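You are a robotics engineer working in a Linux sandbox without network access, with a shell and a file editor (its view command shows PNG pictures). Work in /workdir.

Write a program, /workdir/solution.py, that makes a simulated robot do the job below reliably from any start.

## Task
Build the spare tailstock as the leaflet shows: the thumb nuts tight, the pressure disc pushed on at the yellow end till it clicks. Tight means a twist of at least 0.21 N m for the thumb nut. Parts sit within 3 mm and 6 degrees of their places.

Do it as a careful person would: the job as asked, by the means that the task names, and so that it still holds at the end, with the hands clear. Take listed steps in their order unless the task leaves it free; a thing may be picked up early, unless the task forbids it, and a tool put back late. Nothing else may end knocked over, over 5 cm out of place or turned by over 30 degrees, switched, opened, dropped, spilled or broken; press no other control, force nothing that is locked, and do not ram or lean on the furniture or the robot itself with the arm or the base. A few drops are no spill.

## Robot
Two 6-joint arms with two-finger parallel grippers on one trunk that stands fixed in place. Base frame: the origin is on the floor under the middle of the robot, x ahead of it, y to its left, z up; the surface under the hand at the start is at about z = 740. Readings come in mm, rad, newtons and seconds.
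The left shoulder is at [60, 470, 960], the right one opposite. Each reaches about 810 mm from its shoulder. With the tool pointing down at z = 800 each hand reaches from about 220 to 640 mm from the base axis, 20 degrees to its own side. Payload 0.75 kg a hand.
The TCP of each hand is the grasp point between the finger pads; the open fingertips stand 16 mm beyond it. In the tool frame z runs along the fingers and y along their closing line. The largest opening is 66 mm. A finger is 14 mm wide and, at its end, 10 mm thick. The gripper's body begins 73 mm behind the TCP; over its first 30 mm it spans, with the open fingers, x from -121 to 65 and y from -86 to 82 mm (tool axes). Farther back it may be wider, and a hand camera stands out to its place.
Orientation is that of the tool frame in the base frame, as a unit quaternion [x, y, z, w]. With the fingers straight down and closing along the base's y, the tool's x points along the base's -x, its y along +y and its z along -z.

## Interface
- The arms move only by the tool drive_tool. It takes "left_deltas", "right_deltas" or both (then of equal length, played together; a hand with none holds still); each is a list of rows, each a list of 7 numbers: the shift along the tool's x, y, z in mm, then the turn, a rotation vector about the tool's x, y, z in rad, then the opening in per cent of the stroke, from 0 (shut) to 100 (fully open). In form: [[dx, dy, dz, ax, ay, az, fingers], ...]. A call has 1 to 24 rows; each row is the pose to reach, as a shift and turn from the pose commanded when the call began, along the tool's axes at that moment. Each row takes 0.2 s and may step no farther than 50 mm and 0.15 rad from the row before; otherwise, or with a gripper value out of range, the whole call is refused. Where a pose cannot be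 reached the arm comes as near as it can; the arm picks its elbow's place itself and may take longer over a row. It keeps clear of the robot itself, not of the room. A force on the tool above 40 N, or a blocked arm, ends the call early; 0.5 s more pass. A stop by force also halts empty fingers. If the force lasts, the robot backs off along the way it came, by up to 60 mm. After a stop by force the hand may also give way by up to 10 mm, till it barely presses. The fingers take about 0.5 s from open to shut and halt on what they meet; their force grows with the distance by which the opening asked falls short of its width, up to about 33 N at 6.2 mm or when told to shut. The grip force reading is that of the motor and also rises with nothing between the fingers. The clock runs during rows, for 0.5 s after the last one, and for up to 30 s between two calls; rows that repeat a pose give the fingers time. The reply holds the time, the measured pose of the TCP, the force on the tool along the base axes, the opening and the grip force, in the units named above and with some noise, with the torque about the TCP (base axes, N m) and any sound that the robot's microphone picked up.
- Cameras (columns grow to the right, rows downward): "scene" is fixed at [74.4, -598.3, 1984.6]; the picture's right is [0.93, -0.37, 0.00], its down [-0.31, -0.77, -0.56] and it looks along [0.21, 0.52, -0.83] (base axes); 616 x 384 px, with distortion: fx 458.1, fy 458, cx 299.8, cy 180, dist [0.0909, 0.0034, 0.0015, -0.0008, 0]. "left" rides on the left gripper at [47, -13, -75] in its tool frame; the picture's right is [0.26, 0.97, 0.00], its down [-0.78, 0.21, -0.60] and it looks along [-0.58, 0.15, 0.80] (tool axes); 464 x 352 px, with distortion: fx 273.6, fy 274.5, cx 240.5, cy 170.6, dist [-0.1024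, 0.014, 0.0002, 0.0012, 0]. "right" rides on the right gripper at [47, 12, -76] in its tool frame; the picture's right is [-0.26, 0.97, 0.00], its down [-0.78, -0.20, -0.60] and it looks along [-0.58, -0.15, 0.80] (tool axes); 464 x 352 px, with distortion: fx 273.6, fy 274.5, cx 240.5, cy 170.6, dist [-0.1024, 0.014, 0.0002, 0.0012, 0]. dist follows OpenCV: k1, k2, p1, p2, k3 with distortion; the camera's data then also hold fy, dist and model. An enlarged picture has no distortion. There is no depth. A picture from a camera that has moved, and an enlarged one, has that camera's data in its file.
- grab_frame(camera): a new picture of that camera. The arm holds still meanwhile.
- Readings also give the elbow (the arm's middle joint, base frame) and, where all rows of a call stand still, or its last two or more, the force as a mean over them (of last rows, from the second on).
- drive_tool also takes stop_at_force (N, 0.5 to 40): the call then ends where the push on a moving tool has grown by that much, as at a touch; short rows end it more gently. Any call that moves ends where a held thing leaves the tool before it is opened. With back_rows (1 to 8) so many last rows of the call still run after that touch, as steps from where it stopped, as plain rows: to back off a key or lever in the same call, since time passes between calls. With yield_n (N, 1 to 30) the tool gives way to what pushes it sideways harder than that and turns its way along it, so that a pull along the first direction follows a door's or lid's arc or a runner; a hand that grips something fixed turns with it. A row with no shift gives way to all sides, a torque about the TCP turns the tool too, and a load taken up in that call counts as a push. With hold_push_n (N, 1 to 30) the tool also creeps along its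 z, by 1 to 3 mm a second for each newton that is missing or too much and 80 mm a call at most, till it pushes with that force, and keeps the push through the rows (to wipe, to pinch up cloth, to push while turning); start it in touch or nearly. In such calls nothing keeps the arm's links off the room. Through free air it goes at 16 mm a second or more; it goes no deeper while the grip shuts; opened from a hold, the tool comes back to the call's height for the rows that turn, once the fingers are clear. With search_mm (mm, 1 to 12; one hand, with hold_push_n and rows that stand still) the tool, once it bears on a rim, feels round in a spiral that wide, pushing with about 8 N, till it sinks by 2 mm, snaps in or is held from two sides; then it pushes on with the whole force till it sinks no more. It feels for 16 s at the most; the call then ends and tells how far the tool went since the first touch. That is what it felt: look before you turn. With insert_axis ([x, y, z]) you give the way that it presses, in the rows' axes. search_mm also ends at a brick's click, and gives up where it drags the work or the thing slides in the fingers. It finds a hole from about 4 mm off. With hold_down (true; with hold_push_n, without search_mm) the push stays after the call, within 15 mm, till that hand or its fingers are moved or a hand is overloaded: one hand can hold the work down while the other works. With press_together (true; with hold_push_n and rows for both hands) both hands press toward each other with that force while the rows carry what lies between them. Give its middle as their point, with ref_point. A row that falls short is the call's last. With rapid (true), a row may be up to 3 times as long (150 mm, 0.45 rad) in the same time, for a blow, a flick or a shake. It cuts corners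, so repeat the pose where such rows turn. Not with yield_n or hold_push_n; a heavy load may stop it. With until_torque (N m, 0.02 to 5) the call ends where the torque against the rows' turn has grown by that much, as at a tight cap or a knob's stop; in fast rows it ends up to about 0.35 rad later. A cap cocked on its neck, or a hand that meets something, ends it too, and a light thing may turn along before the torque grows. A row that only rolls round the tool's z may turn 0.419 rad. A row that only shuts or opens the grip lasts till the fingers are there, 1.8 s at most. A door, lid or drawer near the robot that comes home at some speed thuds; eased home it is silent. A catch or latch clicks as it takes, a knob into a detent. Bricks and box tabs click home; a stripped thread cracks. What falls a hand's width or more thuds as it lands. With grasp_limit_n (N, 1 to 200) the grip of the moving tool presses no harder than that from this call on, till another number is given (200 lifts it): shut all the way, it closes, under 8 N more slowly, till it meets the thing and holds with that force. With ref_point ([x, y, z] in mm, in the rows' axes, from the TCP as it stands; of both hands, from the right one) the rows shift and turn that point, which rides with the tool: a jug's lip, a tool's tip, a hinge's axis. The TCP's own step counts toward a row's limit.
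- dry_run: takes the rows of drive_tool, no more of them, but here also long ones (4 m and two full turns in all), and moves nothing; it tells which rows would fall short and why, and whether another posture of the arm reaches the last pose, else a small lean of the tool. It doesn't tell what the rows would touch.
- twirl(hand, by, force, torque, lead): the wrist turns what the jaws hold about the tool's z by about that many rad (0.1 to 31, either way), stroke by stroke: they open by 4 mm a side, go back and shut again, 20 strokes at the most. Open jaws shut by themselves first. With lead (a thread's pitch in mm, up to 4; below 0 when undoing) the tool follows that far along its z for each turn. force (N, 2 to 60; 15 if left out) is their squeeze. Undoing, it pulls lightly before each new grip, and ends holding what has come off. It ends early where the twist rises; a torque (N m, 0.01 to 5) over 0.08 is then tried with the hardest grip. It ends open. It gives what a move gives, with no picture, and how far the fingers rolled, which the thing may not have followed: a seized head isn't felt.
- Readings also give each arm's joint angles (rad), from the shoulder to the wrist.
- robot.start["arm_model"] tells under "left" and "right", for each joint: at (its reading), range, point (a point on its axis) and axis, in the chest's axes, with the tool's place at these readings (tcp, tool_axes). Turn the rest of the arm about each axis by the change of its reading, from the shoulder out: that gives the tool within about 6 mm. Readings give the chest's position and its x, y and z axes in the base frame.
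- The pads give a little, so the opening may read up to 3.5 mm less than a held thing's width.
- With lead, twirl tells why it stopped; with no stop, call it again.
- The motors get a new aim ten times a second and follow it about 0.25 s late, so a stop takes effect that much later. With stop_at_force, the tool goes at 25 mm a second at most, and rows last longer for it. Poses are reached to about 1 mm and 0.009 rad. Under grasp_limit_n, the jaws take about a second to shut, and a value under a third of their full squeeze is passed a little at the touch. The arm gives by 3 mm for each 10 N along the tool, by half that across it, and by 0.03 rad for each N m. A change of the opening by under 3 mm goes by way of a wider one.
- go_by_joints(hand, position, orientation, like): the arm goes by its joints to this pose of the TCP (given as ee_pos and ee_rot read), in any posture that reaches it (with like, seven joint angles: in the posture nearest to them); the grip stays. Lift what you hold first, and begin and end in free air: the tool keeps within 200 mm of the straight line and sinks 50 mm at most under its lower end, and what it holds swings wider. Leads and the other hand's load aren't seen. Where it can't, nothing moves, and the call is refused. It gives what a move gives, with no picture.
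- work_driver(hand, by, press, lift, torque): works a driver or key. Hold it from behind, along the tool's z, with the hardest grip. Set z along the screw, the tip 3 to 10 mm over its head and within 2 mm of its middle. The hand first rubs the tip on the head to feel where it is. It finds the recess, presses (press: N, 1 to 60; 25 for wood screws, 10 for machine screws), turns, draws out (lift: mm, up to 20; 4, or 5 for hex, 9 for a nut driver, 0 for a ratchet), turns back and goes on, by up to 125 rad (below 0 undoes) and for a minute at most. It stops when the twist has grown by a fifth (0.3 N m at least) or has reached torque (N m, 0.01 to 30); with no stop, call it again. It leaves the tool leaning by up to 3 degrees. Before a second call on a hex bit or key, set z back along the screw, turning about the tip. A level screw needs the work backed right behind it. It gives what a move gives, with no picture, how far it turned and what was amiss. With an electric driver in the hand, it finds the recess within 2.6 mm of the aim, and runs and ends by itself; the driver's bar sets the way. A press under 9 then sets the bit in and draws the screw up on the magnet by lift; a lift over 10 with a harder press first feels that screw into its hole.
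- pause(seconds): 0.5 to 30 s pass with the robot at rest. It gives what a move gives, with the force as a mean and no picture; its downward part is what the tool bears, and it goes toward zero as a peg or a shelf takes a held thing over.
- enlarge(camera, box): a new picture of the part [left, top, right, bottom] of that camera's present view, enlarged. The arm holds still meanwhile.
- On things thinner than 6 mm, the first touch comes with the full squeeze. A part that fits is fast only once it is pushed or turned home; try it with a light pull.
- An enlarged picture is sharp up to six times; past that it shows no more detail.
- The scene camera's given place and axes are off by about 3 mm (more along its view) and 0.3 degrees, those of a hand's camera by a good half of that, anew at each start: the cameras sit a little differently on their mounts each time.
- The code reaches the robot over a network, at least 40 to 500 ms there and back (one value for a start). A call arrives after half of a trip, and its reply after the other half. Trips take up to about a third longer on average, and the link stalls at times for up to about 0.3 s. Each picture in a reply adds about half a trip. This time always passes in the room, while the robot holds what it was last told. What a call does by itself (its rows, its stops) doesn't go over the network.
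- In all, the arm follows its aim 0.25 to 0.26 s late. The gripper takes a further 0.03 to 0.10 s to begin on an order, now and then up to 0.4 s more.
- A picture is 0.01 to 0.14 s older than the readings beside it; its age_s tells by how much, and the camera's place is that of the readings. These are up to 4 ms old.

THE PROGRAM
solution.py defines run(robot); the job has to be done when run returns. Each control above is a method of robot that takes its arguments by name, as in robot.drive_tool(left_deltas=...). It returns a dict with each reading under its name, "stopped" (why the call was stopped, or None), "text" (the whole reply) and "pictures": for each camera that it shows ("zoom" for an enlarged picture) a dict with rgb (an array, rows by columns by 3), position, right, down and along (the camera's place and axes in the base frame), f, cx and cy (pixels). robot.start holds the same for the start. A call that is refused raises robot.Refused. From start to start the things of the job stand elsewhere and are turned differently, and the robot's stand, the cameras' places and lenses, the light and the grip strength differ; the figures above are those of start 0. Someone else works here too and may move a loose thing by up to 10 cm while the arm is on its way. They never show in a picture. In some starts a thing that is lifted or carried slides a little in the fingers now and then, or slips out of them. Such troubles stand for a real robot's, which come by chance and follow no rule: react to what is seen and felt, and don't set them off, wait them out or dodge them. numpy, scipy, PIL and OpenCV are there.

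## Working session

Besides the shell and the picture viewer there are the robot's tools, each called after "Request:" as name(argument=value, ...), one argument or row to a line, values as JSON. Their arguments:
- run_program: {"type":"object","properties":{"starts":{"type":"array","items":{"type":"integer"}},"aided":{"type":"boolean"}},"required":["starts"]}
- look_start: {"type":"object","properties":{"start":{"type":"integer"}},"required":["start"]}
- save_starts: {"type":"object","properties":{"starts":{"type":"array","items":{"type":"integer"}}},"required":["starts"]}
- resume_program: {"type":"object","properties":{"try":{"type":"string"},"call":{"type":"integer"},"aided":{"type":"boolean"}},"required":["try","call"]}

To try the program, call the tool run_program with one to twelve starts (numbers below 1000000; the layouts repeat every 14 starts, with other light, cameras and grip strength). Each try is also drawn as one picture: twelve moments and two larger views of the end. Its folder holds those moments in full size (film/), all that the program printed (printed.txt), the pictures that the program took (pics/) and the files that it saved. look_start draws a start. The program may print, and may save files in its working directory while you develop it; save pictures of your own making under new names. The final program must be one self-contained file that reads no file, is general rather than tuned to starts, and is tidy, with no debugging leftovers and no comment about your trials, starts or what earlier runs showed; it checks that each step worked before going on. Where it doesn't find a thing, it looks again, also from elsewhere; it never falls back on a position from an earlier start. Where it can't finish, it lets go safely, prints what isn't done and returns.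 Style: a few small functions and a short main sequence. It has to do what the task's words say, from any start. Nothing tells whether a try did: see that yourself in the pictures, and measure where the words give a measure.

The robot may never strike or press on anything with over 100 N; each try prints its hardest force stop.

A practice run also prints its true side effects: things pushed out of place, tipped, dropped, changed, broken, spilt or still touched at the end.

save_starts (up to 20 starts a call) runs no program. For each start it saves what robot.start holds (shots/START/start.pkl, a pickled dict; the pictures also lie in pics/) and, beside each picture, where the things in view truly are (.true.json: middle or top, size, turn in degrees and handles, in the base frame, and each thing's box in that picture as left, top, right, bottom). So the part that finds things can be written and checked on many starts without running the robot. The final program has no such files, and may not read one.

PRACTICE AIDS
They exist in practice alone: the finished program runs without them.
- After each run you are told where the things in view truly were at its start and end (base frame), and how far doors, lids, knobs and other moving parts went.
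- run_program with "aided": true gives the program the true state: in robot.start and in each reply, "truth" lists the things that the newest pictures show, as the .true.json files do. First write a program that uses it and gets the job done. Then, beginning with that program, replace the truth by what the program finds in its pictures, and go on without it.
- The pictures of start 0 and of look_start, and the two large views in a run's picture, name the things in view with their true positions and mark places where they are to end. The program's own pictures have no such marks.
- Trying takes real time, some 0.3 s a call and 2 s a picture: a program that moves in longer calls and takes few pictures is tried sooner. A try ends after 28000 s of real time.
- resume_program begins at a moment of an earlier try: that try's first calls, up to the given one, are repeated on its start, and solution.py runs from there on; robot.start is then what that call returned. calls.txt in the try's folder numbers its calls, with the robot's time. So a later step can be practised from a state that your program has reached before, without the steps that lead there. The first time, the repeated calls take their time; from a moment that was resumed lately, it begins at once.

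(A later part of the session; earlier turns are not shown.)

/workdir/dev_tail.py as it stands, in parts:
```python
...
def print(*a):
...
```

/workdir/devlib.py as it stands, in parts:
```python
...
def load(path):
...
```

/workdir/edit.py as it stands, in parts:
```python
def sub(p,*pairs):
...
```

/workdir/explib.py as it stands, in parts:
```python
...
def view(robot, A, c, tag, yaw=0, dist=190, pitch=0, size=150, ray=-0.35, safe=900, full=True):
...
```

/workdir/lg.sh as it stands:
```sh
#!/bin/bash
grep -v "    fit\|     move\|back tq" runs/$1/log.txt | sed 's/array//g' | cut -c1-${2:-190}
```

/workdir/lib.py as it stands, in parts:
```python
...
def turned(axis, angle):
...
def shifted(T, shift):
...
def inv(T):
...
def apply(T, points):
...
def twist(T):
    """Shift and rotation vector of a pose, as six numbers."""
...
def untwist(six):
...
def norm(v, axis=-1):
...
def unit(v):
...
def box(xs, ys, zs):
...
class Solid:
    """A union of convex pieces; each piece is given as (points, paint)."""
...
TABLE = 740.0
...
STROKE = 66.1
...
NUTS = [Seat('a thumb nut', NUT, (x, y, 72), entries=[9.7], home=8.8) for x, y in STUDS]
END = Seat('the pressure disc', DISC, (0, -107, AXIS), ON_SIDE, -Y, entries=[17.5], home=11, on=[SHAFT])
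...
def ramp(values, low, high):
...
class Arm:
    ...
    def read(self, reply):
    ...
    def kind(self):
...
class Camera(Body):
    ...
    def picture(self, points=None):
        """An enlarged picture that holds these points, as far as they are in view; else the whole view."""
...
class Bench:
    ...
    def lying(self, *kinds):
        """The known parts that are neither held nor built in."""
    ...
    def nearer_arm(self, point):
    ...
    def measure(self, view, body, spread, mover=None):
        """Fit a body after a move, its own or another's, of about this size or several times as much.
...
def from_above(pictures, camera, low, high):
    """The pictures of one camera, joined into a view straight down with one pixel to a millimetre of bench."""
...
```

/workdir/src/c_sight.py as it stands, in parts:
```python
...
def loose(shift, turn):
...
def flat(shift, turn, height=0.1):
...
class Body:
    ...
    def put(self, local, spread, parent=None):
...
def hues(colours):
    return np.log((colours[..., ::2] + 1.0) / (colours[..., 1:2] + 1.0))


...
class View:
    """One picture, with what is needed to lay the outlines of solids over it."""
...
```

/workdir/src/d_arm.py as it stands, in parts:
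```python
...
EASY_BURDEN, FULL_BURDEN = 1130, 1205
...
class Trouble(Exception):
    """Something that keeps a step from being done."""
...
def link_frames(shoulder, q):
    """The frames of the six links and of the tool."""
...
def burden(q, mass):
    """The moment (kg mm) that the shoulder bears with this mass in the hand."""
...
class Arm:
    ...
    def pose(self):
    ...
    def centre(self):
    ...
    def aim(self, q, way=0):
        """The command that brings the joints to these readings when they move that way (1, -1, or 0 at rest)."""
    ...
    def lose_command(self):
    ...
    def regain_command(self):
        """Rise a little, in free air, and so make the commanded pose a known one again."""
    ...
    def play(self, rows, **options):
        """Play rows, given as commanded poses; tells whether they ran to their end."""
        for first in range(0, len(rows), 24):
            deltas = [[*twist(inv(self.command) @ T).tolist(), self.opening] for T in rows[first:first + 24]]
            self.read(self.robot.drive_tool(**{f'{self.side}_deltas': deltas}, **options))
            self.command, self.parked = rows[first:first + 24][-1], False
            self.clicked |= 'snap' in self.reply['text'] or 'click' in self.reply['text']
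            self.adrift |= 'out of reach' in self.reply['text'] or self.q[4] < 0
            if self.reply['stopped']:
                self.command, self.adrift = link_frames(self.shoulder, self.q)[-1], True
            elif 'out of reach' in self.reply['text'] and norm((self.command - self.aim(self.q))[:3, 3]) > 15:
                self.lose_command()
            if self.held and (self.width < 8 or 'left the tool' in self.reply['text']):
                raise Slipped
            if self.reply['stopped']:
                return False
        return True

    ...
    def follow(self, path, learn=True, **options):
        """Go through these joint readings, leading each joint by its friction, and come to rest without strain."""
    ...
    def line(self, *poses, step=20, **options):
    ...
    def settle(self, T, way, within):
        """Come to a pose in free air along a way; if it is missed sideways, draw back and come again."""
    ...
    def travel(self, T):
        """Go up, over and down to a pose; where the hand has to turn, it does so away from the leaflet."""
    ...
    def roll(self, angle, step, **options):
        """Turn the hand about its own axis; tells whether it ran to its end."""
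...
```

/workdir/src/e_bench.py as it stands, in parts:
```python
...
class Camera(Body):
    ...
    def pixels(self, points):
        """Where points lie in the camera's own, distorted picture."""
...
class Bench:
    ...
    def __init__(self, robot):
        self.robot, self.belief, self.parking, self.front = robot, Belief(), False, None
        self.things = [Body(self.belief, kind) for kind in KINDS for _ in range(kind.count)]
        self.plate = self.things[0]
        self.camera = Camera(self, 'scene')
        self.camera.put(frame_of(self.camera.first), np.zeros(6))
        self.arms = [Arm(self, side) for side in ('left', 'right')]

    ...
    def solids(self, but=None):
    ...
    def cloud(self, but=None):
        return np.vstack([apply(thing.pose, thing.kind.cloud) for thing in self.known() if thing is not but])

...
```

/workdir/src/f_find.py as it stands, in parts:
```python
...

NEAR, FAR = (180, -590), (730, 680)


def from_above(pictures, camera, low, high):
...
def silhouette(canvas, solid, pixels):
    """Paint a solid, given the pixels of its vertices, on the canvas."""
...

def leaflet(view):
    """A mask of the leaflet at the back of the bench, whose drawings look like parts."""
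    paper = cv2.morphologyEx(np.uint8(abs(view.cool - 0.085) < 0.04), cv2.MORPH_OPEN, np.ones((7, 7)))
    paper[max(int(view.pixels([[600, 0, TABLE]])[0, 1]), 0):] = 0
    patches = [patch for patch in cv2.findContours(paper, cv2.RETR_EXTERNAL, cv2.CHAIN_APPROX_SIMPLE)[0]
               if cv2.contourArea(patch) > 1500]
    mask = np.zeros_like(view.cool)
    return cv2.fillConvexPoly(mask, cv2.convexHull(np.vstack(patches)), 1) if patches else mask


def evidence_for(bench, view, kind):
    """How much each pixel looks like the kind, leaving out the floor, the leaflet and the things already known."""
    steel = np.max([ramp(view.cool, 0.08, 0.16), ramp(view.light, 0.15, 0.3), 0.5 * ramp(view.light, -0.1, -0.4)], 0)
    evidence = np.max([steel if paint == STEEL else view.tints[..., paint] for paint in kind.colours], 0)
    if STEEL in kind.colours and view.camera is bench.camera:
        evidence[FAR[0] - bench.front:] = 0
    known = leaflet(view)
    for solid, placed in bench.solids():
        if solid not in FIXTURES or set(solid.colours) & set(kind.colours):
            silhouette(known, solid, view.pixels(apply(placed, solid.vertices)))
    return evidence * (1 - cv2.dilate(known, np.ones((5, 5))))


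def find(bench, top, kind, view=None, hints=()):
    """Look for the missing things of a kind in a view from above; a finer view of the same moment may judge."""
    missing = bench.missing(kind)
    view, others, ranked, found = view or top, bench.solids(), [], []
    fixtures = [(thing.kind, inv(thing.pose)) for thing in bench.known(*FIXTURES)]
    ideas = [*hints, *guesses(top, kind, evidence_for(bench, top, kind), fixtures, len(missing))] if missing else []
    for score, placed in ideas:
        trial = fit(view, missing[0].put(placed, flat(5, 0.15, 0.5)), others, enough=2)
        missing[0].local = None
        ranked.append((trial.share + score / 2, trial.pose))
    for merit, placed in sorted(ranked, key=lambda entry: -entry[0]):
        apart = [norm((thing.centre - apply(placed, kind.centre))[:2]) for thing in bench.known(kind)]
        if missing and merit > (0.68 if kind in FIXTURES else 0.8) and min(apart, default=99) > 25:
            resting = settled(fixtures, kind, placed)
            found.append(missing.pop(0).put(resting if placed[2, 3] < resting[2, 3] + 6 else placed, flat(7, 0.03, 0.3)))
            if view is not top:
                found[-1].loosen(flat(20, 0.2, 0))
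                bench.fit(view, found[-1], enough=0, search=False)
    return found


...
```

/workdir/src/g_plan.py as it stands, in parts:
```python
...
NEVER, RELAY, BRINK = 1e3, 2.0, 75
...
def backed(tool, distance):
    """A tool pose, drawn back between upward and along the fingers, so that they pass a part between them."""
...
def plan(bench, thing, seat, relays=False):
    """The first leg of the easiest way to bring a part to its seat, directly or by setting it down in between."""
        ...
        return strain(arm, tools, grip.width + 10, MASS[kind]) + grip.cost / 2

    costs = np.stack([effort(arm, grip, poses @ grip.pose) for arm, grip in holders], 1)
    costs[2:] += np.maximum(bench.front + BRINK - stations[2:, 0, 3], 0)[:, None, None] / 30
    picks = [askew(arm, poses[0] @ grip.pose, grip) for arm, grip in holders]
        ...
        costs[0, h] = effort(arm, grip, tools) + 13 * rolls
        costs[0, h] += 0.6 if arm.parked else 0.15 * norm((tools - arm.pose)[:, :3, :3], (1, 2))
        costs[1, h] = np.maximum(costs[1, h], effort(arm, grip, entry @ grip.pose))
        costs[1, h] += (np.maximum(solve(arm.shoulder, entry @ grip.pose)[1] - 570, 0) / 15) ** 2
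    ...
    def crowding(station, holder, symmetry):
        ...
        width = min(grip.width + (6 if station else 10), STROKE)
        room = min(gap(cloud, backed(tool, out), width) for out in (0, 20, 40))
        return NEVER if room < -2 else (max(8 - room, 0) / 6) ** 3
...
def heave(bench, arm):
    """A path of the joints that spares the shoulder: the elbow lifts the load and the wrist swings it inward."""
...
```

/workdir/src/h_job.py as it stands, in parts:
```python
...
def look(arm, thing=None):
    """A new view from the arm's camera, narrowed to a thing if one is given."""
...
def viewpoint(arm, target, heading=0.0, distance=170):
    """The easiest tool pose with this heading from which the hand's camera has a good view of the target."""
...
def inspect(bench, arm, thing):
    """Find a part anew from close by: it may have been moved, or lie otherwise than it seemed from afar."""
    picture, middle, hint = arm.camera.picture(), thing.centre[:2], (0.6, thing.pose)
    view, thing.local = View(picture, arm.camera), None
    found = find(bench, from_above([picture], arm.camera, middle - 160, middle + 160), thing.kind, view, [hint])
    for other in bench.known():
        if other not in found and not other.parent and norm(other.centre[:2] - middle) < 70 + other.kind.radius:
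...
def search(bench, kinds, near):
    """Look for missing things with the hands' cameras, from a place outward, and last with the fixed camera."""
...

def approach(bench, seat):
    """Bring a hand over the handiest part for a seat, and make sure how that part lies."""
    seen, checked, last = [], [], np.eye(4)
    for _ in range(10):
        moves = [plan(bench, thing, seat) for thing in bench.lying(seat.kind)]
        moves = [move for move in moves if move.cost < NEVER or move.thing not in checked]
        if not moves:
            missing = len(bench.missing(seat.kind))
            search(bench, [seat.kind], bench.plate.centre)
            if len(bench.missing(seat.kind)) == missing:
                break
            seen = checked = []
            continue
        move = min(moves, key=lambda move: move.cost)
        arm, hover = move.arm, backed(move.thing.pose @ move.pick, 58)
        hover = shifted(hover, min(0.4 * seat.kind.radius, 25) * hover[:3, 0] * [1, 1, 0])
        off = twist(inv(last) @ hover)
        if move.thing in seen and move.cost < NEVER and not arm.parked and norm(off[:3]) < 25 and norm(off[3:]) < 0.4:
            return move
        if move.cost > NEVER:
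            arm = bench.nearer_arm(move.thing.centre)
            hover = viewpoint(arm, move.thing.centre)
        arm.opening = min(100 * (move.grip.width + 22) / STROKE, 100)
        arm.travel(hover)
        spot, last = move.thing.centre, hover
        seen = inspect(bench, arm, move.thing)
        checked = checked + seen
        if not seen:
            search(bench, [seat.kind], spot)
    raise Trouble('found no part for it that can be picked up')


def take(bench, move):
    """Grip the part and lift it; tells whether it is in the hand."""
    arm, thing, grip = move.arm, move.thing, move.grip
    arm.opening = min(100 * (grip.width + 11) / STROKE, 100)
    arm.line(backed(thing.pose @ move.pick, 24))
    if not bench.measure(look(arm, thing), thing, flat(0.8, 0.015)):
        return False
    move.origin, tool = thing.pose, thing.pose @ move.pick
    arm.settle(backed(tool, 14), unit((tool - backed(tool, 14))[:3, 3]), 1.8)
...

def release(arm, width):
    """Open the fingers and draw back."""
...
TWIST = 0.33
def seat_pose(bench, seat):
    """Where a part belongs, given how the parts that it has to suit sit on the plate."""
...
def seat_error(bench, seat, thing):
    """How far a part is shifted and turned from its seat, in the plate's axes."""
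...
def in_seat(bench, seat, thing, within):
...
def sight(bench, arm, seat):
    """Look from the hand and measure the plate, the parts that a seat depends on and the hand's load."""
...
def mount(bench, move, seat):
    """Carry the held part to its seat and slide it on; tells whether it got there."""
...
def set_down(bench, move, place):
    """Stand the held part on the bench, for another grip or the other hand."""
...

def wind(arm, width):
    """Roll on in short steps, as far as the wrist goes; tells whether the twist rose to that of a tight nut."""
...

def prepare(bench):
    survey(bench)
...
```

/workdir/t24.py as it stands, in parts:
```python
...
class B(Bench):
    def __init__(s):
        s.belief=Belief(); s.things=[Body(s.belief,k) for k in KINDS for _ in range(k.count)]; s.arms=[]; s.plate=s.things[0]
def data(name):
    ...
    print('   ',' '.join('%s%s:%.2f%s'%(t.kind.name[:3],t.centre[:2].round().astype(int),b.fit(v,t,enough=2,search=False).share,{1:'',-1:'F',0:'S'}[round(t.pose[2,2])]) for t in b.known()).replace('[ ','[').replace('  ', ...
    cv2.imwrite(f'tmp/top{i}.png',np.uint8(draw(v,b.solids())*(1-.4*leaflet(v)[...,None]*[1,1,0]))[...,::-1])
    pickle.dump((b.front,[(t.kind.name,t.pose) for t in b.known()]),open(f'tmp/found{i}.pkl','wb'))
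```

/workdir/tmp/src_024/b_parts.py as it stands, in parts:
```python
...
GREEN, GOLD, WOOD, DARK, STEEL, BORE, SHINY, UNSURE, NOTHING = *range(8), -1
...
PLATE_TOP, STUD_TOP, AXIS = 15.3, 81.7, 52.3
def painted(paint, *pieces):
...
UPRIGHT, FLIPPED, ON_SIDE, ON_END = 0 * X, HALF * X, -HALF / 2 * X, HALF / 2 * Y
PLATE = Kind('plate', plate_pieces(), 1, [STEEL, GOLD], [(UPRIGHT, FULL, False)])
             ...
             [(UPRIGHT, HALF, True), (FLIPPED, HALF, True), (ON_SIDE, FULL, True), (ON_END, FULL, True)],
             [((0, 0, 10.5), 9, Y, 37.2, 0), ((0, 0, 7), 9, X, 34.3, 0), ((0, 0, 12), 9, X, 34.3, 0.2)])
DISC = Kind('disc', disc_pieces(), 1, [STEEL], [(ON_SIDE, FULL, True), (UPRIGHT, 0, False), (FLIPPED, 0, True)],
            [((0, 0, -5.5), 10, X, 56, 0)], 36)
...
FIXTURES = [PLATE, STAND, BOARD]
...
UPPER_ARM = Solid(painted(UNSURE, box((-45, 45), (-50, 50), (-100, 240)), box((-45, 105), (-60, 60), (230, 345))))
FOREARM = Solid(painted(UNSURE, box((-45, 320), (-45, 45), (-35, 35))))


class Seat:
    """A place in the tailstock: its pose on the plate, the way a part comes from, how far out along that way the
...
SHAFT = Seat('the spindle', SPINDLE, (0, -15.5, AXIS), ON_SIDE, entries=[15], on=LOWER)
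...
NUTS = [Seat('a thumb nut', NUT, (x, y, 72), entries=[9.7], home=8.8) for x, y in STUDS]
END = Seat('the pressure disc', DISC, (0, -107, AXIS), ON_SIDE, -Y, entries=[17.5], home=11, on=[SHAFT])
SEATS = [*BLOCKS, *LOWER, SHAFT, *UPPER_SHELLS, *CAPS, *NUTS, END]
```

```bash
cd /workdir; for s in 4 5 7 8 11; do echo "-- $s"; ./lg.sh 026_start$s 200 | sed -n '/===== 13 /,$p' | tail -n +2| grep -v "real time"; done; grep -A14 "mounted True" runs/026_start11/log.txt | tail -15 | cut -c1-200
```

```text
-- 4
[713 1281s] inspect disc left [600. 139. 777.] -> [(([603.4, 134.7, 777.1]), -0.0)]
[715 1290s] inspect disc left [603. 135. 777.] -> [(([603.2, 134.6, 777.1]), -0.0)]
[715 1290s] take disc left at [603. 135. 777.] tool z [ 0.47  0.19 -0.86] cost 4.9 relay None
[722 1304s]   taken True width 54.7 of 56
[732 1319s]   mounted True [ 0.15 -6.32 -0.25 -0.15  0.   -0.23] tool [ -1.79 -13.19  10.26] q6 -2.54 w 54.7 F [2.4, -4.3, -1.8] [-0.09, 0.06, 0.01]
[733 1322s] TEXT drive_tool ['heard: snap']
[736 1325s]   SEATED True [-0.28 -2.23  0.17 -0.25  0.45 -0.4 ] tool [-11.29  -9.14  52.24] q6 -2.52 w 63.8 F [5.8, -7.5, -1.6] [0.15, 0.19, 0.02]
-- 5
[853 1616s] inspect disc left [560.  47. 777.] -> [(([560.4,  47.3, 777.1]), -0.0)]
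[853 1616s] take disc left at [560.  47. 777.] tool z [ 0.35 -0.13 -0.93] cost 3.1 relay None
[859 1627s]   taken True width 54.7 of 56
[868 1641s]   mounted True [ 0.3  -7.56  0.52 -0.    0.04 -0.01] tool [  0.3  -10.25   9.19] q6 -2.37 w 54.6 F [4.3, -5.5, -2.6] [-0.04, -0.18, -0.02]
[869 1644s] TEXT drive_tool ['heard: snap']
[872 1647s]   SEATED True [ 0.29 -1.94 -0.23 -0.12  0.06 -0.04] tool [-1.01  1.98 50.84] q6 -2.37 w 63.8 F [6.0, -6.2, -0.8] [0.21, 0.3, -0.01]
-- 7
[803 1615s] inspect disc left [627.  79. 777.] -> [(([622. ,  79.3, 777.1]), -0.0)]
[803 1615s] take disc left at [622.  79. 777.] tool z [ 0.49 -0.18 -0.85] cost 4.8 relay None
[809 1628s]   taken True width 54.8 of 56
[818 1644s]   mounted True [ 0.35 -5.73  0.42 -0.08 -0.02  0.19] tool [ 0.37 -9.86 10.6 ] q6 -2.20 w 54.8 F [0.0, 0.3, -2.5] [-0.11, -0.1, 0.04]
[819 1647s] TEXT drive_tool ['heard: snap']
[822 1651s]   SEATED True [ 0.04 -1.82 -0.32 -0.35 -0.19 -0.7 ] tool [-0.85  0.57 53.8 ] q6 -2.20 w 63.7 F [6.1, -5.5, 0.4] [0.21, 0.21, -0.02]
-- 8
[831 1519s] inspect disc left [577. 118. 777.] -> [(([570.5, 112.5, 777.1]), -0.0)]
[831 1519s] take disc left at [570. 113. 777.] tool z [ 0.16 -0.18 -0.97] cost 3.2 relay None
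[837 1529s]   taken True width 55.0 of 56
[846 1543s]   mounted True [ 0.41 -7.09  0.8  -0.13 -0.02  0.27] tool [  0.41 -10.01   7.64] q6 -2.35 w 55.0 F [1.1, -2.2, -2.1] [0.0, 0.07, 0.04]
[847 1545s] TEXT drive_tool ['heard: snap']
[850 1550s]   SEATED True [-0.15 -2.42  0.92 -0.24 -0.09 -0.24] tool [-0.56  0.35 51.27] q6 -2.34 w 64.1 F [1.8, -0.9, -0.8] [-0.06, 0.05, 0.01]
-- 11
[816 1879s] inspect disc right [591.  16. 777.] -> [(([582.6,  31.9, 777.1]), -0.0)]
[816 1879s] take disc right at [583.  32. 777.] tool z [ 0.31  0.68 -0.66] cost 6.1 relay None
[823 1900s]   taken True width 55.1 of 56
[842 1937s]   mounted True [  0.56 -10.66  -0.9    5.02  -0.06   0.29] tool [  0.65 -21.07   7.74] q6 1.78 w 55.0 F [-3.3, -8.2, 1.1] [-0.09, 0.31, 0.51]
[844 1943s] STOPPED drive_tool stopped in row 6 (right hand): the force on the tool passed its limit at 40 N (the readings are from after the stop); the commanded pose is now the measured one
[847 1947s]   SEATED False [-0.19 -4.66 -0.71  4.29  0.14  1.38] tool [  2.95 -22.49  56.97] q6 1.85 w 64.2 F [-0.5, -1.6, -2.0] [0.12, -0.16, -0.18]
[851 1955s] inspect disc right [436. -11. 792.] -> [(([436.3, -11.1, 791.8]), 0.1)]
[851 1955s] take disc right at [436. -11. 792.] tool z [-0.01  0.25 -0.97] cost 2.2 relay None
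[857 1970s]   taken True width 55.0 of 56
[868 1992s]   sweep 3.5 short [ 3.2 -7.2 -3.1]
[870 1999s]   sweep 5 short [ 0.  -4.6 -2.2]
[874 2008s]   mounted True [-0.35 -3.38  1.03 -3.17  0.04 -0.91] tool [ -2.49 -11.75  12.75] q6 2.49 w 54.9 F [5.2, 7.6, -1.8] [-0.18, 0.26, -0.06]
[875 2011s] TEXT drive_tool ['heard: snap']
[878 2014s]   SEATED True [-0.71 -1.13 -0.63 -0.03 -0.2  -0.31] tool [ -9.8  -12.03  52.68] q6 2.50 w 63.8 F [4.7, 6.1, 0.0] [-0.15, 0.05, 0.01]
[851 1955s]     fit disc 0.64/152 moved [-0.11 -0.19 -0.5 ] 0.1
[851 1955s]     fit plate 0.85/144 moved [ 0.54 -0.17  0.33] 0.1
--
[874 2008s]   mounted True [-0.35 -3.38  1.03 -3.17  0.04 -0.91] tool [ -2.49 -11.75  12.75] q6 2.49 w 54.9 F [5.2, 7.6, -1.8] [-0.18, 0.26, -0.06]
[875 2011s] TEXT drive_tool ['heard: snap']
[875 2011s]       move r 2 by [-0.   4.   0.1] miss [ 0.5 -1.1 -0.2] dq [  4  11 -22  -1  11   4] mq [-2  0  1 -1  1 -2] shift [ 0.7  2.3 -7.7] F [-4.5, -7.3, -2.1] R 541
[877 2014s]       move r 4 by [-8.  -3.9 44.2] miss [ 0.6  0.  -4.5] dq [  6 -93  22   0  71   5] mq [-2  8  1  4 -8 -1] shift [-0.2  2.5 -3.8] F [4.7, 6.1, 0.0] R 538
[878 2014s]     fit plate 0.84/149 moved [ 0.85 -0.71 -0.29] 0.1
[878 2014s]     fit spindle 0.00/0 moved [0. 0. 0.] 0.0
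[878 2014s]     fit disc 0.60/135 moved [-0.82 -0.44 -0.25] 1.6
[878 2014s]     fit disc 0.63/140 moved [-0.87 -0.6  -1.53] 3.3
[878 2014s]     fit disc 0.63/147 moved [-0.9  -0.69 -1.9 ] 4.6
[878 2014s]   SEATED True [-0.71 -1.13 -0.63 -0.03 -0.2  -0.31] tool [ -9.8  -12.03  52.68] q6 2.50 w 63.8 F [4.7, 6.1, 0.0] [-0.15, 0.05, 0.01]
[880 2025s]       move r 33 by [-315.9 -747.6   74.8] miss [0.  1.9 2.1] dq [-2297  -830   995    26    85 -2469] mq [  1 -10   3   0   6   1] shift [-0.3  1.3 -5.3] F [0.1, 1.1, -2.4] R 339
[881 2025s] real time 1921
```

```bash
cd /workdir; python3 - <<'E'
from devlib import *
for s in (4,5,7,8,11):
    T=pickle.load(open(f'runs/026_start{s}/truth_end.pkl','rb'))
    bl=[t for t in T if t['name']=='bearing block']; cp=[t for t in T if t['name']=='bearing cap']
    ref=np.mean([t['centre'] for t in bl+cp],0)
    print(s,len(bl),len(cp),[(t['name'][-6:],(np.array(t['centre'])-[*ref[:2],740]).round(1).tolist(),t['yaw'],t['tilt']) for t in T if t['name'] in('steel spindle','pressure disc','bearing block','thumb nut')])
E
```

```text
4 2 2 [(' block', [-0.8, -49.5, 37.0], -90.0, 0), (' block', [0.2, 50.5, 37.0], -90.0, 0), ('pindle', [-0.8, -14.5, 52.0], 180.0, 90), ('mb nut', [44.2, -49.5, 85.0], 36.0, 0), ('mb nut', [44.2, 50.5, 85.0], -174.0, 0), ('mb nut', [-45.8, 50.5, 85.0], -70.0, 0), ('mb nut', [-45.8, -49.5, 85.0], 58.0, 0), ('e disc', [-0.8, -108.5, 52.0], 180.0, 90)]
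5 2 2 [(' block', [-0.5, 50.5, 37.0], -90.0, 0), (' block', [-0.5, -50.5, 37.0], 90.0, 0), ('pindle', [-0.5, -14.5, 52.0], -180.0, 90), ('mb nut', [44.5, 50.5, 85.0], 105.0, 0), ('mb nut', [-45.5, -49.5, 85.0], -18.0, 0), ('mb nut', [44.5, -49.5, 85.0], 94.0, 0), ('mb nut', [-45.5, 50.5, 85.0], 155.0, 0), ('e disc', [-0.5, -108.5, 52.0], -180.0, 90)]
7 2 2 [(' block', [0.0, -49.8, 37.0], -90.0, 0), (' block', [0.0, 50.2, 37.0], 90.0, 0), ('pindle', [0.0, -14.8, 52.0], 179.0, 90), ('mb nut', [-46.0, 50.2, 85.0], -11.0, 0), ('mb nut', [44.0, 50.2, 85.0], -113.0, 0), ('mb nut', [-46.0, -49.8, 85.0], 151.0, 0), ('mb nut', [44.0, -49.8, 85.0], -43.0, 0), ('e disc', [-1.0, -108.8, 52.0], 179.0, 90)]
8 2 2 [(' block', [0.0, -49.5, 37.0], 90.0, 0), (' block', [0.0, 49.5, 37.0], 90.0, 0), ('pindle', [0.0, -14.5, 52.0], 180.0, 90), ('mb nut', [45.0, 50.5, 85.0], -45.0, 0), ('mb nut', [-45.0, -49.5, 85.0], 93.0, 0), ('mb nut', [45.0, -49.5, 85.0], 121.0, 0), ('mb nut', [-45.0, 50.5, 85.0], 125.0, 0), ('e disc', [-1.0, -108.5, 52.0], 180.0, 90)]
11 2 2 [(' block', [-1.2, -50.2, 37.0], 90.0, 0), (' block', [0.8, 50.8, 37.0], 90.0, 0), ('pindle', [-0.2, -15.2, 52.0], 180.0, 90), ('mb nut', [-45.2, 49.8, 85.0], 83.0, 0), ('mb nut', [44.8, -50.2, 85.0], -98.0, 0), ('mb nut', [44.8, 49.8, 85.0], -135.0, 0), ('mb nut', [-45.2, -50.2, 85.0], -68.0, 0), ('e disc', [-1.2, -108.2, 52.0], 179.0, 90)]
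```

```bash
cd /workdir; cp -r src tmp/src_026; cat > t.py <<'E'
from edit import sub
# leaflet zone
s=open('src/f_find.py').read()
a=s.index('def leaflet(view):'); b=s.index('def find(bench')
s=s[:a]+'''def evidence_for(bench, view, kind):
    """How much each pixel looks like the kind, leaving out the floor and the things already known.

    What is seen far behind the plate counts less, as the leaflet's drawings there look like parts.
    """
    steel = np.max([ramp(view.cool, 0.08, 0.16), ramp(view.light, 0.15, 0.3), 0.5 * ramp(view.light, -0.1, -0.4)], 0)
    evidence = np.max([steel if paint == STEEL else view.tints[..., paint] for paint in kind.colours], 0)
    if STEEL in kind.colours and view.camera is bench.camera:
        evidence[FAR[0] - bench.front:] = 0
    known, behind = np.zeros((2, *evidence.shape), np.float32)
    for solid, placed in bench.solids():
        if solid not in FIXTURES or set(solid.colours) & set(kind.colours):
            silhouette(known, solid, view.pixels(apply(placed, solid.vertices)))
        if solid is PLATE:
            silhouette(behind, LEAFLET, view.pixels(LEAFLET.vertices + placed[:3, 3]))
    return evidence * (1 - cv2.dilate(known, np.ones((5, 5)))) * (1 - 0.65 * behind)


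'''+s[b:]
open('src/f_find.py','w').write(s)
sub('src/f_find.py',"NEAR, FAR = (180, -590), (730, 680)\n","NEAR, FAR = (180, -590), (730, 680)\nLEAFLET = Solid(painted(UNSURE, box((215, 520), (-340, 340), (0, 1))))\n",
"        apart = [norm((thing.centre - apply(placed, kind.centre))[:2]) for thing in bench.known(kind)]\n",
"        taken = [thing.centre for thing in bench.known(kind)] + bench.decoys\n        apart = [norm((spot - apply(placed, kind.centre))[:2]) for spot in taken]\n")
sub('src/e_bench.py',"        self.things = [","        self.decoys, self.mishaps = [], []\n        self.things = [",
"        return np.vstack([apply(thing.pose, thing.kind.cloud) for thing in self.known() if thing is not but])",
"        \"\"\"Points on all that a hand has to keep clear of.\"\"\"\n        return np.vstack([DECK_EDGE, *(apply(thing.pose, thing.kind.cloud) for thing in self.known() if thing is not but)])")
sub('src/b_parts.py',"FOREARM = Solid(painted(UNSURE, box((-45, 320), (-45, 45), (-35, 35))))\n","FOREARM = Solid(painted(UNSURE, box((-45, 320), (-45, 45), (-35, 35))))\nDECK_EDGE = box((180, 155), range(-600, 601, 8), (836, 810))\n",
"END = Seat('the pressure disc', DISC, (0, -107, AXIS), ON_SIDE, -Y, entries=[17.5], home=11, on=[SHAFT])","END = Seat('the pressure disc', DISC, (0, -108.5, AXIS), ON_SIDE, -Y, entries=[16], home=9.5, on=[SHAFT])",
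"((0, 0, 12), 9, X, 34.3, 0.2)])","((0, 0, 12), 9, X, 34.3, 0.2),\n              *[((12, 0, z), 10, Y, 37.2, 1.5) for z in (7, 13.8)], *[((0, 13, z), 10, X, 46, 2) for z in (7, 13.8)]])")
E
python3 t.py; cat edit.py; ./build.sh; sed -i 's/\*(1-.4\*leaflet(v)\[...,None\]\*\[1,1,0\])//; s/s.arms=\[\];/s.arms=[]; s.decoys=[];/' t24.py; export OMP_NUM_THREADS=1 OPENBLAS_NUM_THREADS=1
(python3 t24.py 026_start{1,3,4,5,6,7,8,9,10,11,13,98} > tmp/s1.txt 2>&1 &) ; python3 t24.py 025_start{98,99,100,101,102,103,104,105,106,107,108,109} > tmp/s2.txt 2>&1; sleep 5; cat tmp/s1.txt tmp/s2.txt | cut -c1-420
```

```text
def sub(p,*pairs):
    p='/workdir/'+p
    s=open(p).read()
    for a,b in zip(pairs[::2],pairs[1::2]):
        assert s.count(a)==1,(p,a,s.count(a))
        s=s.replace(a,b)
    open(p,'w').write(s)
026_start1 1 front 250 missing [] 19.5
    pla[439 90]:0.80 spi[574 151]:0.83 nut[350 -163]:0.76 blo[555 485]:0.85 blo[399 330]:0.82 cap[595 -392]:0.78 cap[577 -121]:0.76 she[308 83]:0.83 she[307 213]:0.80 she[508 -195]:0.78F she[439 -276]:0.75F dis[569 33]:0.66S spi[577 196]:0.77S nut[283 -77]:0.82 nut[429 -118]:0.81 nut[337 -406]:0.81 nut[349 -191]:0.74
026_start3 3 front 255 missing [] 19.3
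    pla[444 145]:0.81 spi[600 193]:0.80 nut[337 -182]:0.79 blo[344 337]:0.80 blo[418 505]:0.59 cap[544 -209]:0.72 cap[554 -49]:0.69 she[456 389]:0.80 she[523 498]:0.72 she[436 -199]:0.77F she[633 -199]:0.74F dis[592 76]:0.66S spi[604 237]:0.70S nut[431 -103]:0.82F nut[366 -329]:0.81 nut[324 -241]:0.77 nut[328 -184]:0.67
026_start4 4 front 250 missing [] 19.9
    pla[439 199]:0.83 spi[573 254]:0.81 nut[335 -80]:0.82 blo[342 558]:0.82 blo[350 433]:0.80 cap[523 -11]:0.76 cap[318 254]:0.74 she[482 590]:0.76 she[423 -85]:0.74F she[546 -171]:0.77F she[548 462]:0.78 dis[600 139]:0.69S spi[564 297]:0.71S nut[329 -223]:0.83 nut[430 -19]:0.82 nut[294 28]:0.82 nut[354 -87]:0.72
026_start5 5 front 210 missing [] 16.7
    pla[398 144]:0.83 spi[554 157]:0.83 nut[294 -135]:0.72 blo[503 507]:0.83 blo[325 422]:0.80 cap[400 -50]:0.76 cap[505 -105]:0.72 she[458 -242]:0.78F she[461 305]:0.81 she[394 -157]:0.76F she[258 306]:0.76 dis[568 39]:0.69S spi[550 201]:0.76S nut[264 36]:0.84 nut[361 -309]:0.83 nut[356 -211]:0.80 nut[299 -122]:0.66S
026_start6 6 front 202 missing [] 19.3
    pla[390 155]:0.80 spi[565 157]:0.82 nut[302 -164]:0.65 blo[293 352]:0.82 blo[333 553]:0.81 cap[437 -157]:0.76 cap[376 15]:0.76 she[424 353]:0.76 she[292 464]:0.78 she[587 -185]:0.78F she[408 -90]:0.75F dis[552 40]:0.67S spi[570 201]:0.77S nut[247 10]:0.81S nut[218 -114]:0.81 nut[292 -295]:0.84 nut[652 -541]:0.66S
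026_start7 7 front 258 missing [] 14.1
    pla[447 205]:0.83 spi[628 197]:0.82 nut[341 -74]:0.83 blo[329 507]:0.82 blo[313 282]:0.83 cap[520 37]:0.77 cap[636 -225]:0.75 she[567 407]:0.83 she[467 505]:0.80 she[503 -113]:0.72F she[432 -147]:0.77F dis[627 79]:0.71S spi[630 241]:0.73S nut[417 10]:0.84 nut[427 -213]:0.84 nut[496 -49]:0.83 nut[295 -53]:0.85
026_start8 8 front 208 missing [] 15.8
    pla[397 150]:0.80 spi[579 236]:0.75 nut[306 -128]:0.71 blo[307 298]:0.81 blo[370 439]:0.81 cap[535 -53]:0.75 cap[305 33]:0.62 she[470 463]:0.79 she[497 296]:0.74 she[393 -165]:0.68F she[494 -193]:0.58S dis[577 118]:0.74S spi[580 281]:0.70S nut[231 -35]:0.85 nut[241 -143]:0.83 nut[409 -53]:0.80 nut[330 -184]:0.81
026_start9 9 front 259 missing [] 13.3
    pla[447  0]:0.84 spi[616 51]:0.77 nut[322 -214]:0.72 blo[663 333]:0.82 blo[348 284]:0.70 cap[517 -176]:0.73 cap[636 -232]:0.76 she[466 244]:0.85 she[353 138]:0.76 she[426 -316]:0.77F she[538 -315]:0.74F dis[643 -62]:0.63S spi[606 95]:0.73S nut[433 -197]:0.84 nut[353 -61]:0.85F nut[519 -403]:0.80 nut[328 -242]:0.75
026_start10 10 front 198 missing [] 16.7
    pla[386 -9]:0.80 spi[530 -19]:0.80 nut[281 -289]:0.64 blo[338 207]:0.82 blo[297 382]:0.79 cap[551 -269]:0.73 cap[375 -138]:0.68 she[562 254]:0.80 she[309 140]:0.75 she[440 -291]:0.69F she[534 -363]:0.72F dis[534 -137]:0.63S spi[530 26]:0.78S nut[498 -434]:0.85 nut[338 -327]:0.82 nut[271 -145]:0.80 nut[228 -253]:0.76
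026_start11 11 front 257 missing [] 17.4
    pla[445 83]:0.83 spi[602 132]:0.71 nut[321 -110]:0.70 blo[504 402]:0.80 blo[313 214]:0.79 cap[483 -400]:0.76 cap[649 -124]:0.70 she[416 -299]:0.80F she[641 383]:0.83 she[494 253]:0.79 she[498 -215]:0.76F dis[591 16]:0.70S spi[607 177]:0.74S nut[404 -233]:0.84 nut[471 -120]:0.84 nut[303 -159]:0.79 nut[349 -202]:0.76
026_start13 13 front 219 missing ['nut'] 23.4
    pla[388 42]:0.83 spi[543 68]:0.79 nut[279 -221]:0.45 blo[310 346]:0.80 blo[328 231]:0.79 cap[575 -158]:0.77 cap[376 -450]:0.51 she[521 -311]:0.76F she[475 394]:0.79 she[479 262]:0.76 she[458 -203]:0.67F dis[532 -48]:0.72S spi[548 111]:0.72S nut[347 -155]:0.83 nut[368 -305]:0.84 nut[276 -196]:0.72
026_start98 0 front 243 missing ['nut'] 28.0
    pla[433 154]:0.79 spi[571 198]:0.74 nut[339 -116]:0.77 blo[297 216]:0.71 blo[493 381]:0.73 cap[477 -248]:0.71 cap[599 -71]:0.74 she[448 -188]:0.68F she[475 -107]:0.63F she[372 599]:0.56F she[335 354]:0.54 dis[566 83]:0.66S spi[574 243]:0.72S nut[303 -319]:0.81 nut[248 -5]:0.84S nut[486 -47]:0.78
025_start98 0 front 243 missing ['nut'] 19.6
    pla[433 154]:0.79 spi[571 198]:0.74 nut[339 -116]:0.75 blo[493 381]:0.71 blo[297 216]:0.72 cap[477 -248]:0.70 cap[599 -71]:0.69 she[448 -188]:0.66F she[475 -107]:0.61F she[368 582]:0.45 she[332 355]:0.52 dis[566 83]:0.66S spi[573 241]:0.70S nut[303 -319]:0.81 nut[247 -8]:0.83S nut[486 -47]:0.77
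025_start99 1 front 255 missing [] 19.7
    pla[444 92]:0.81 spi[579 154]:0.82 nut[356 -161]:0.66 blo[403 332]:0.83 blo[558 488]:0.83 cap[601 -388]:0.78 cap[583 -119]:0.69 she[312 85]:0.83 she[311 215]:0.77 she[514 -193]:0.72F she[445 -274]:0.72F dis[574 35]:0.66S spi[582 199]:0.77S nut[288 -75]:0.85 nut[434 -116]:0.82 nut[343 -402]:0.77 nut[356 -203]:0.66S
025_start100 2 front 257 missing [] 19.8
    pla[447  0]:0.77 spi[580 -29]:0.78 nut[341 -280]:0.81 blo[380 315]:0.77 blo[578 166]:0.79 cap[457 -458]:0.78 cap[306 -88]:0.71 she[592 315]:0.79 she[561 -378]:0.77F she[424 -314]:0.71F she[348 202]:0.65 dis[573 -146]:0.74S spi[584 16]:0.72S nut[277 -225]:0.82 nut[419 -160]:0.81 nut[290 -333]:0.80 nut[320 -283]:0.74
025_start101 3 front 245 missing [] 16.8
    pla[432 146]:0.82 spi[587 194]:0.61 nut[327 -180]:0.59 blo[333 337]:0.82 blo[406 505]:0.80 cap[533 -204]:0.79 cap[542 -45]:0.76 she[444 390]:0.79 she[425 -195]:0.74F she[621 -195]:0.74F she[510 498]:0.73 dis[580 78]:0.70S spi[591 237]:0.76S nut[356 -325]:0.85 nut[421 -101]:0.85F nut[314 -238]:0.70 nut[317 -181]:0.67
025_start102 4 front 255 missing [] 16.9
    pla[444 185]:0.81 spi[578 239]:0.80 nut[338 -92]:0.77 blo[349 545]:0.80 blo[357 421]:0.82 cap[324 241]:0.62 cap[527 -26]:0.53 she[549 -187]:0.74F she[555 447]:0.79 she[426 -99]:0.72F she[490 575]:0.55 dis[605 124]:0.65S spi[569 283]:0.71S nut[298 16]:0.81 nut[331 -237]:0.83 nut[434 -33]:0.80 nut[357 -100]:0.72
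025_start103 5 front 245 missing ['shell'] 18.6
    pla[387 145]:0.83 spi[543 156]:0.80 nut[282 -134]:0.75 blo[314 421]:0.84 blo[492 507]:0.80 cap[493 -103]:0.76 cap[389 -48]:0.72 she[446 -240]:0.82F she[382 -155]:0.81F she[450 306]:0.72 dis[557 40]:0.69S spi[539 201]:0.69S nut[252 37]:0.85 nut[349 -306]:0.84 nut[344 -209]:0.84 nut[282 -108]:0.74
025_start104 6 front 199 missing [] 21.4
    pla[386 153]:0.83 spi[560 157]:0.83 nut[300 -166]:0.84 blo[327 550]:0.81 blo[288 349]:0.84 cap[434 -157]:0.79 cap[372 14]:0.75 she[583 -183]:0.75F she[419 351]:0.74 she[405 -91]:0.78F she[286 460]:0.78 dis[550 40]:0.70S spi[565 201]:0.77S nut[244  7]:0.83S nut[216 -117]:0.85 nut[301 -156]:0.69S nut[290 -297]:0.80
025_start105 7 front 246 missing [] 18.0
    pla[435 192]:0.83 spi[616 185]:0.83 nut[330 -86]:0.75 blo[317 494]:0.85 blo[301 270]:0.84 cap[509 23]:0.73 cap[626 -239]:0.61 she[554 394]:0.83 she[455 492]:0.83 she[491 -126]:0.79F she[421 -160]:0.78F dis[615 67]:0.69S spi[618 229]:0.78S nut[406 -3]:0.78 nut[485 -62]:0.84 nut[416 -226]:0.83 nut[289 -82]:0.76S
025_start106 8 front 217 missing [] 18.1
    pla[398 149]:0.81 spi[579 234]:0.79 nut[307 -127]:0.71 blo[309 297]:0.80 blo[372 437]:0.81 cap[535 -55]:0.77 cap[306 33]:0.73 she[498 294]:0.79 she[507 -194]:0.75F she[393 -164]:0.71F she[472 460]:0.75 dis[577 116]:0.68S spi[581 278]:0.71S nut[231 -34]:0.82 nut[240 -141]:0.81 nut[410 -54]:0.81 nut[330 -183]:0.69
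025_start107 9 front 250 missing [] 23.1
    pla[438 -9]:0.79 spi[607 42]:0.81 nut[314 -223]:0.83 blo[339 275]:0.84 blo[654 323]:0.82 cap[508 -184]:0.70 cap[627 -241]:0.68 she[417 -324]:0.81F she[344 129]:0.83 she[530 -324]:0.74F she[457 236]:0.73 dis[635 -71]:0.74S spi[597 84]:0.71S nut[425 -205]:0.83 nut[511 -411]:0.82 nut[344 -70]:0.82F nut[318 -245]:0.70
025_start108 10 front 203 missing [] 24.2
    pla[391 -6]:0.82 spi[535 -17]:0.69 nut[286 -284]:0.58 blo[301 384]:0.82 blo[343 210]:0.81 cap[379 -135]:0.66 cap[555 -267]:0.64 she[444 -288]:0.79F she[314 143]:0.79 she[539 -361]:0.72F she[567 255]:0.72 dis[539 -135]:0.67S spi[534 27]:0.72S nut[343 -322]:0.83 nut[276 -141]:0.83 nut[233 -248]:0.83 nut[502 -431]:0.74
025_start109 11 front 250 missing [] 21.6
    pla[437 98]:0.81 spi[593 148]:0.81 nut[314 -95]:0.75 blo[496 417]:0.80 blo[306 229]:0.81 cap[476 -384]:0.78 cap[640 -109]:0.72 she[486 268]:0.78 she[409 -283]:0.75F she[490 -200]:0.74F she[632 398]:0.75 dis[582 31]:0.71S spi[598 191]:0.74S nut[398 -218]:0.85 nut[464 -105]:0.84 nut[342 -187]:0.82 nut[296 -145]:0.79
```

```bash
cd /workdir; cat > t.py <<'E'
from edit import sub
sub('src/c_sight.py',"return np.log((colours[..., ::2] + 1.0) / (colours[..., 1:2] + 1.0))","return np.log(colours[..., ::2].clip(1) / colours[..., 1:2].clip(1))")
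sub('src/d_arm.py',"""            if self.reply['stopped']:
                self.command, self.adrift = link_frames(self.shoulder, self.q)[-1], True
            elif 'out of reach' in self.reply['text'] and norm((self.command - self.aim(self.q))[:3, 3]) > 15:
                self.lose_command()
            if self.held and (self.width < 8 or 'left the tool' in self.reply['text']):
                raise Slipped
            if self.reply['stopped']:
                return False
""","""            short = 'out of reach' in self.reply['text'] and norm((self.command - self.aim(self.q))[:3, 3]) > 15
            if self.reply['stopped']:
                self.command, self.adrift = link_frames(self.shoulder, self.q)[-1], True
            elif short:
                self.lose_command()
            if self.held and (self.width < 8 or 'left the tool' in self.reply['text']):
                raise Slipped
            if self.reply['stopped'] or short:
                return False
""")
sub('src/g_plan.py',"for out in (0, 20, 40))","for out in (0, 20, 40, 60))",
"        costs[1, h] = np.maximum(costs[1, h]","        costs[0, h] += sum(3 * (norm((tools - T)[:, :3] / [1, 1, 1, 50], (1, 2)) < 0.8) for T in bench.mishaps)\n        costs[1, h] = np.maximum(costs[1, h]")
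sub('src/h_job.py',"""    picture, middle, hint = arm.camera.picture(), thing.centre[:2], (0.6, thing.pose)
    view, thing.local = View(picture, arm.camera), None
    found = find(bench, from_above([picture], arm.camera, middle - 160, middle + 160), thing.kind, view, [hint])
""","""    picture, middle, hints = arm.camera.picture(), thing.centre[:2], []
    for other in bench.lying(thing.kind):
        if norm(other.centre[:2] - middle) < 42:
            hints.append((0.6, other.pose))
            other.local = None
    view = View(picture, arm.camera)
    found = find(bench, from_above([picture], arm.camera, middle - 160, middle + 160), thing.kind, view, hints)
""")
s=open('src/h_job.py').read()
a=s.index('def approach('); b=s.index('def release(')
s=s[:a]+'''def approach(bench, seat):
    """Bring a hand over the handiest part for a seat, and make sure how that part lies."""
    seen, last, spot = [], np.eye(4), bench.plate.centre
    for _ in range(12):
        if not bench.lying(seat.kind):
            seen = search(bench, [seat.kind], spot)
        moves = [plan(bench, thing, seat) for thing in bench.lying(seat.kind)]
        if not moves:
            break
        move = min(moves, key=lambda move: move.cost)
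        arm, spot, hover = move.arm, move.thing.centre, backed(move.thing.pose @ move.pick, 58)
        hover = shifted(hover, min(0.4 * seat.kind.radius, 25) * hover[:3, 0] * [1, 1, 0])
        off = twist(inv(last) @ hover)
        if move.cost > NEVER and move.thing in seen:
            bench.decoys.append(spot)
            move.thing.local = None
            continue
        if move.cost > NEVER:
            arm = bench.nearer_arm(spot)
            hover = viewpoint(arm, spot)
        elif move.thing in seen and not arm.parked and norm(off[:3]) < 25 and norm(off[3:]) < 0.4:
            return move
        arm.opening = min(100 * (move.grip.width + 22) / STROKE, 100)
        arm.travel(hover)
        seen, last = inspect(bench, arm, move.thing), hover
        if not seen:
            search(bench, [seat.kind], spot)
    raise Trouble('found no part for it that can be picked up')


def grasp(bench, move):
    """Close the fingers on the part; tells whether they hold it."""
    arm, thing, grip = move.arm, move.thing, move.grip
    arm.opening = min(100 * (grip.width + 11) / STROKE, 100)
    arm.line(backed(thing.pose @ move.pick, 24))
    if not bench.measure(look(arm, thing), thing, flat(0.8, 0.015)):
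        bench.measure(arm.view, thing, loose(0.6, 0.03))
        return False
    move.origin, tool = thing.pose, thing.pose @ move.pick
    arm.settle(backed(tool, 14), unit((tool - backed(tool, 14))[:3, 3]), 1.8)
    if norm(arm.centre - backed(tool, 14)[:3, 3]) > 7:
        return False
    arm.line(tool, step=6, learn=False)
    arm.grip(0)
    if not -4.5 < arm.width - grip.width < 2.5:
        release(arm, grip.width)
        return False
    off = twist(pose(-grip.pad) @ inv(arm.pose) @ thing.pose @ move.start @ grip.pose @ pose(grip.pad))
    local = pose(grip.pad) @ untwist(off * [1, 0, 1, 0, 1, 0]) @ pose(-grip.pad) @ inv(grip.pose) @ inv(move.start)
    arm.held = thing.put(local, [0.5, 0.25, 0.5, 0.008, 0.01, 0.008], arm)
    return True


def lift(bench, arm):
    if burden(arm.q, arm.mass) > EASY_BURDEN + 30:
        arm.follow(heave(bench, arm), learn=False)
    else:
        arm.line(shifted(arm.pose, 30 * Z), step=8)


'''+s[b:]
s=s.replace("            seen = search(bench, [seat.kind], spot)\n","            search(bench, [seat.kind], spot)\n            seen = []\n")
a=s.index('def wind('); b=s.index('def prepare(')
s=s[:a]+'''def let_sit(bench, arm):
    """From now on the part in the hand belongs to the tailstock."""
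    arm.held.put(inv(bench.plate.pose) @ arm.held.pose, loose(0.5, 0.01), bench.plate)
    arm.held = None


def leave(bench, move, seat):
    """Let go of a mounted part; tells whether it sits in its place."""
    let_sit(bench, move.arm)
    release(move.arm, move.grip.width)
    sight(bench, move.arm, seat)
    return bench.measure(move.arm.view, move.thing, loose(0.5, 0.01)) and in_seat(bench, seat, move.thing, 2.5)


def wind(arm):
    """Roll on in short steps, as far as the wrist goes; tells whether the twist rose to that of a tight nut."""
    for _ in range(30):
        if arm.q[5] > 2.5 or not arm.roll(0.2, 0.11) or arm.width < 22:
            break
        if arm.torque > TWIST:
            arm.roll(max(TWIST + 0.1 - arm.torque, 0), 0.11)
            return True
    return False


def tighten(bench, move, seat):
    """Turn a nut down its stud, stroke by stroke and slowly at the end; tells whether it took the twist."""
    arm, nut, tight = move.arm, move.thing, False
    back = arm.pose @ turned(Z, -2.4 - arm.q[5])
    let_sit(bench, arm)
    for _ in range(16):
        height = seat_error(bench, seat, nut)[2]
        if height > 2.2:
            arm.roll(2.6 - arm.q[5], 0.4, until_torque=TWIST)
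        tight = wind(arm) and height < 4
        if tight or arm.width < 22:
            break
        arm.grip(move.grip.width + 8)
        if arm.adrift:
            arm.regain_command()
        arm.roll(-2.4 - arm.q[5], 0.4)
        sight(bench, arm, seat)
        bench.measure(arm.view, nut, np.array([0.1, 0.1, 1.5, 0.001, 0.001, 0]))
        tool = shifted(back, apply(nut.pose, 23.5 * Z) - apply(back, 8 * Z))
        arm.line(shifted(tool, 7 * Z))
        arm.settle(tool, -Z, 1.5)
        arm.grip(0)
    release(arm, move.grip.width)
    return tight


def press(bench, move, seat):
    """Push the disc along the spindle till it clicks, with a new grip if it jams; tells whether it clicked."""
    arm, way = move.arm, bench.plate.pose[:3, :3] @ seat.way
    move.pick = move.start @ move.grip.pose
    for attempt in range(4):
        if attempt and not grasp(bench, move):
            continue
        home = shifted(arm.pose, way * ((seat_pose(bench, seat) - move.thing.pose)[:3, 3] @ way))
        for depth in (3, 6, 9, 12, 15):
            if arm.clicked or not arm.line(shifted(home, -depth * way), step=2, learn=False):
                break
        leave(bench, move, seat)
        if arm.clicked or not in_seat(bench, seat, move.thing, seat.entries[0]):
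            break
        arm.regain_command()
    return arm.clicked and in_seat(bench, seat, move.thing, 5)


def fill(bench, seat):
    """Bring a part to a seat and make it fast."""
    fasten = tighten if seat in NUTS else press if seat is END else leave
    for _ in range(12):
        move = approach(bench, seat)
        try:
            if not grasp(bench, move):
                bench.mishaps.append(move.origin @ move.pick)
                continue
            lift(bench, move.arm)
            if move.relay is not None:
                set_down(bench, move, move.relay @ move.end)
            elif not mount(bench, move, seat):
                set_down(bench, move, move.origin)
            elif fasten(bench, move, seat):
                seat.thing = move.thing
                return
            else:
                move.thing.put(move.thing.pose, loose(2, 0.03))
        except Slipped:
            move.arm.held = move.thing.local = move.thing.parent = None
            search(bench, [seat.kind], move.arm.centre * [1, 1, 0] + TABLE * Z)
    raise Trouble('it does not go into its place')


'''+s[b:]
open('src/h_job.py','w').write(s)
E
python3 t.py; ./build.sh; python3 -c "import lib"
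```

```text
(no output)
```

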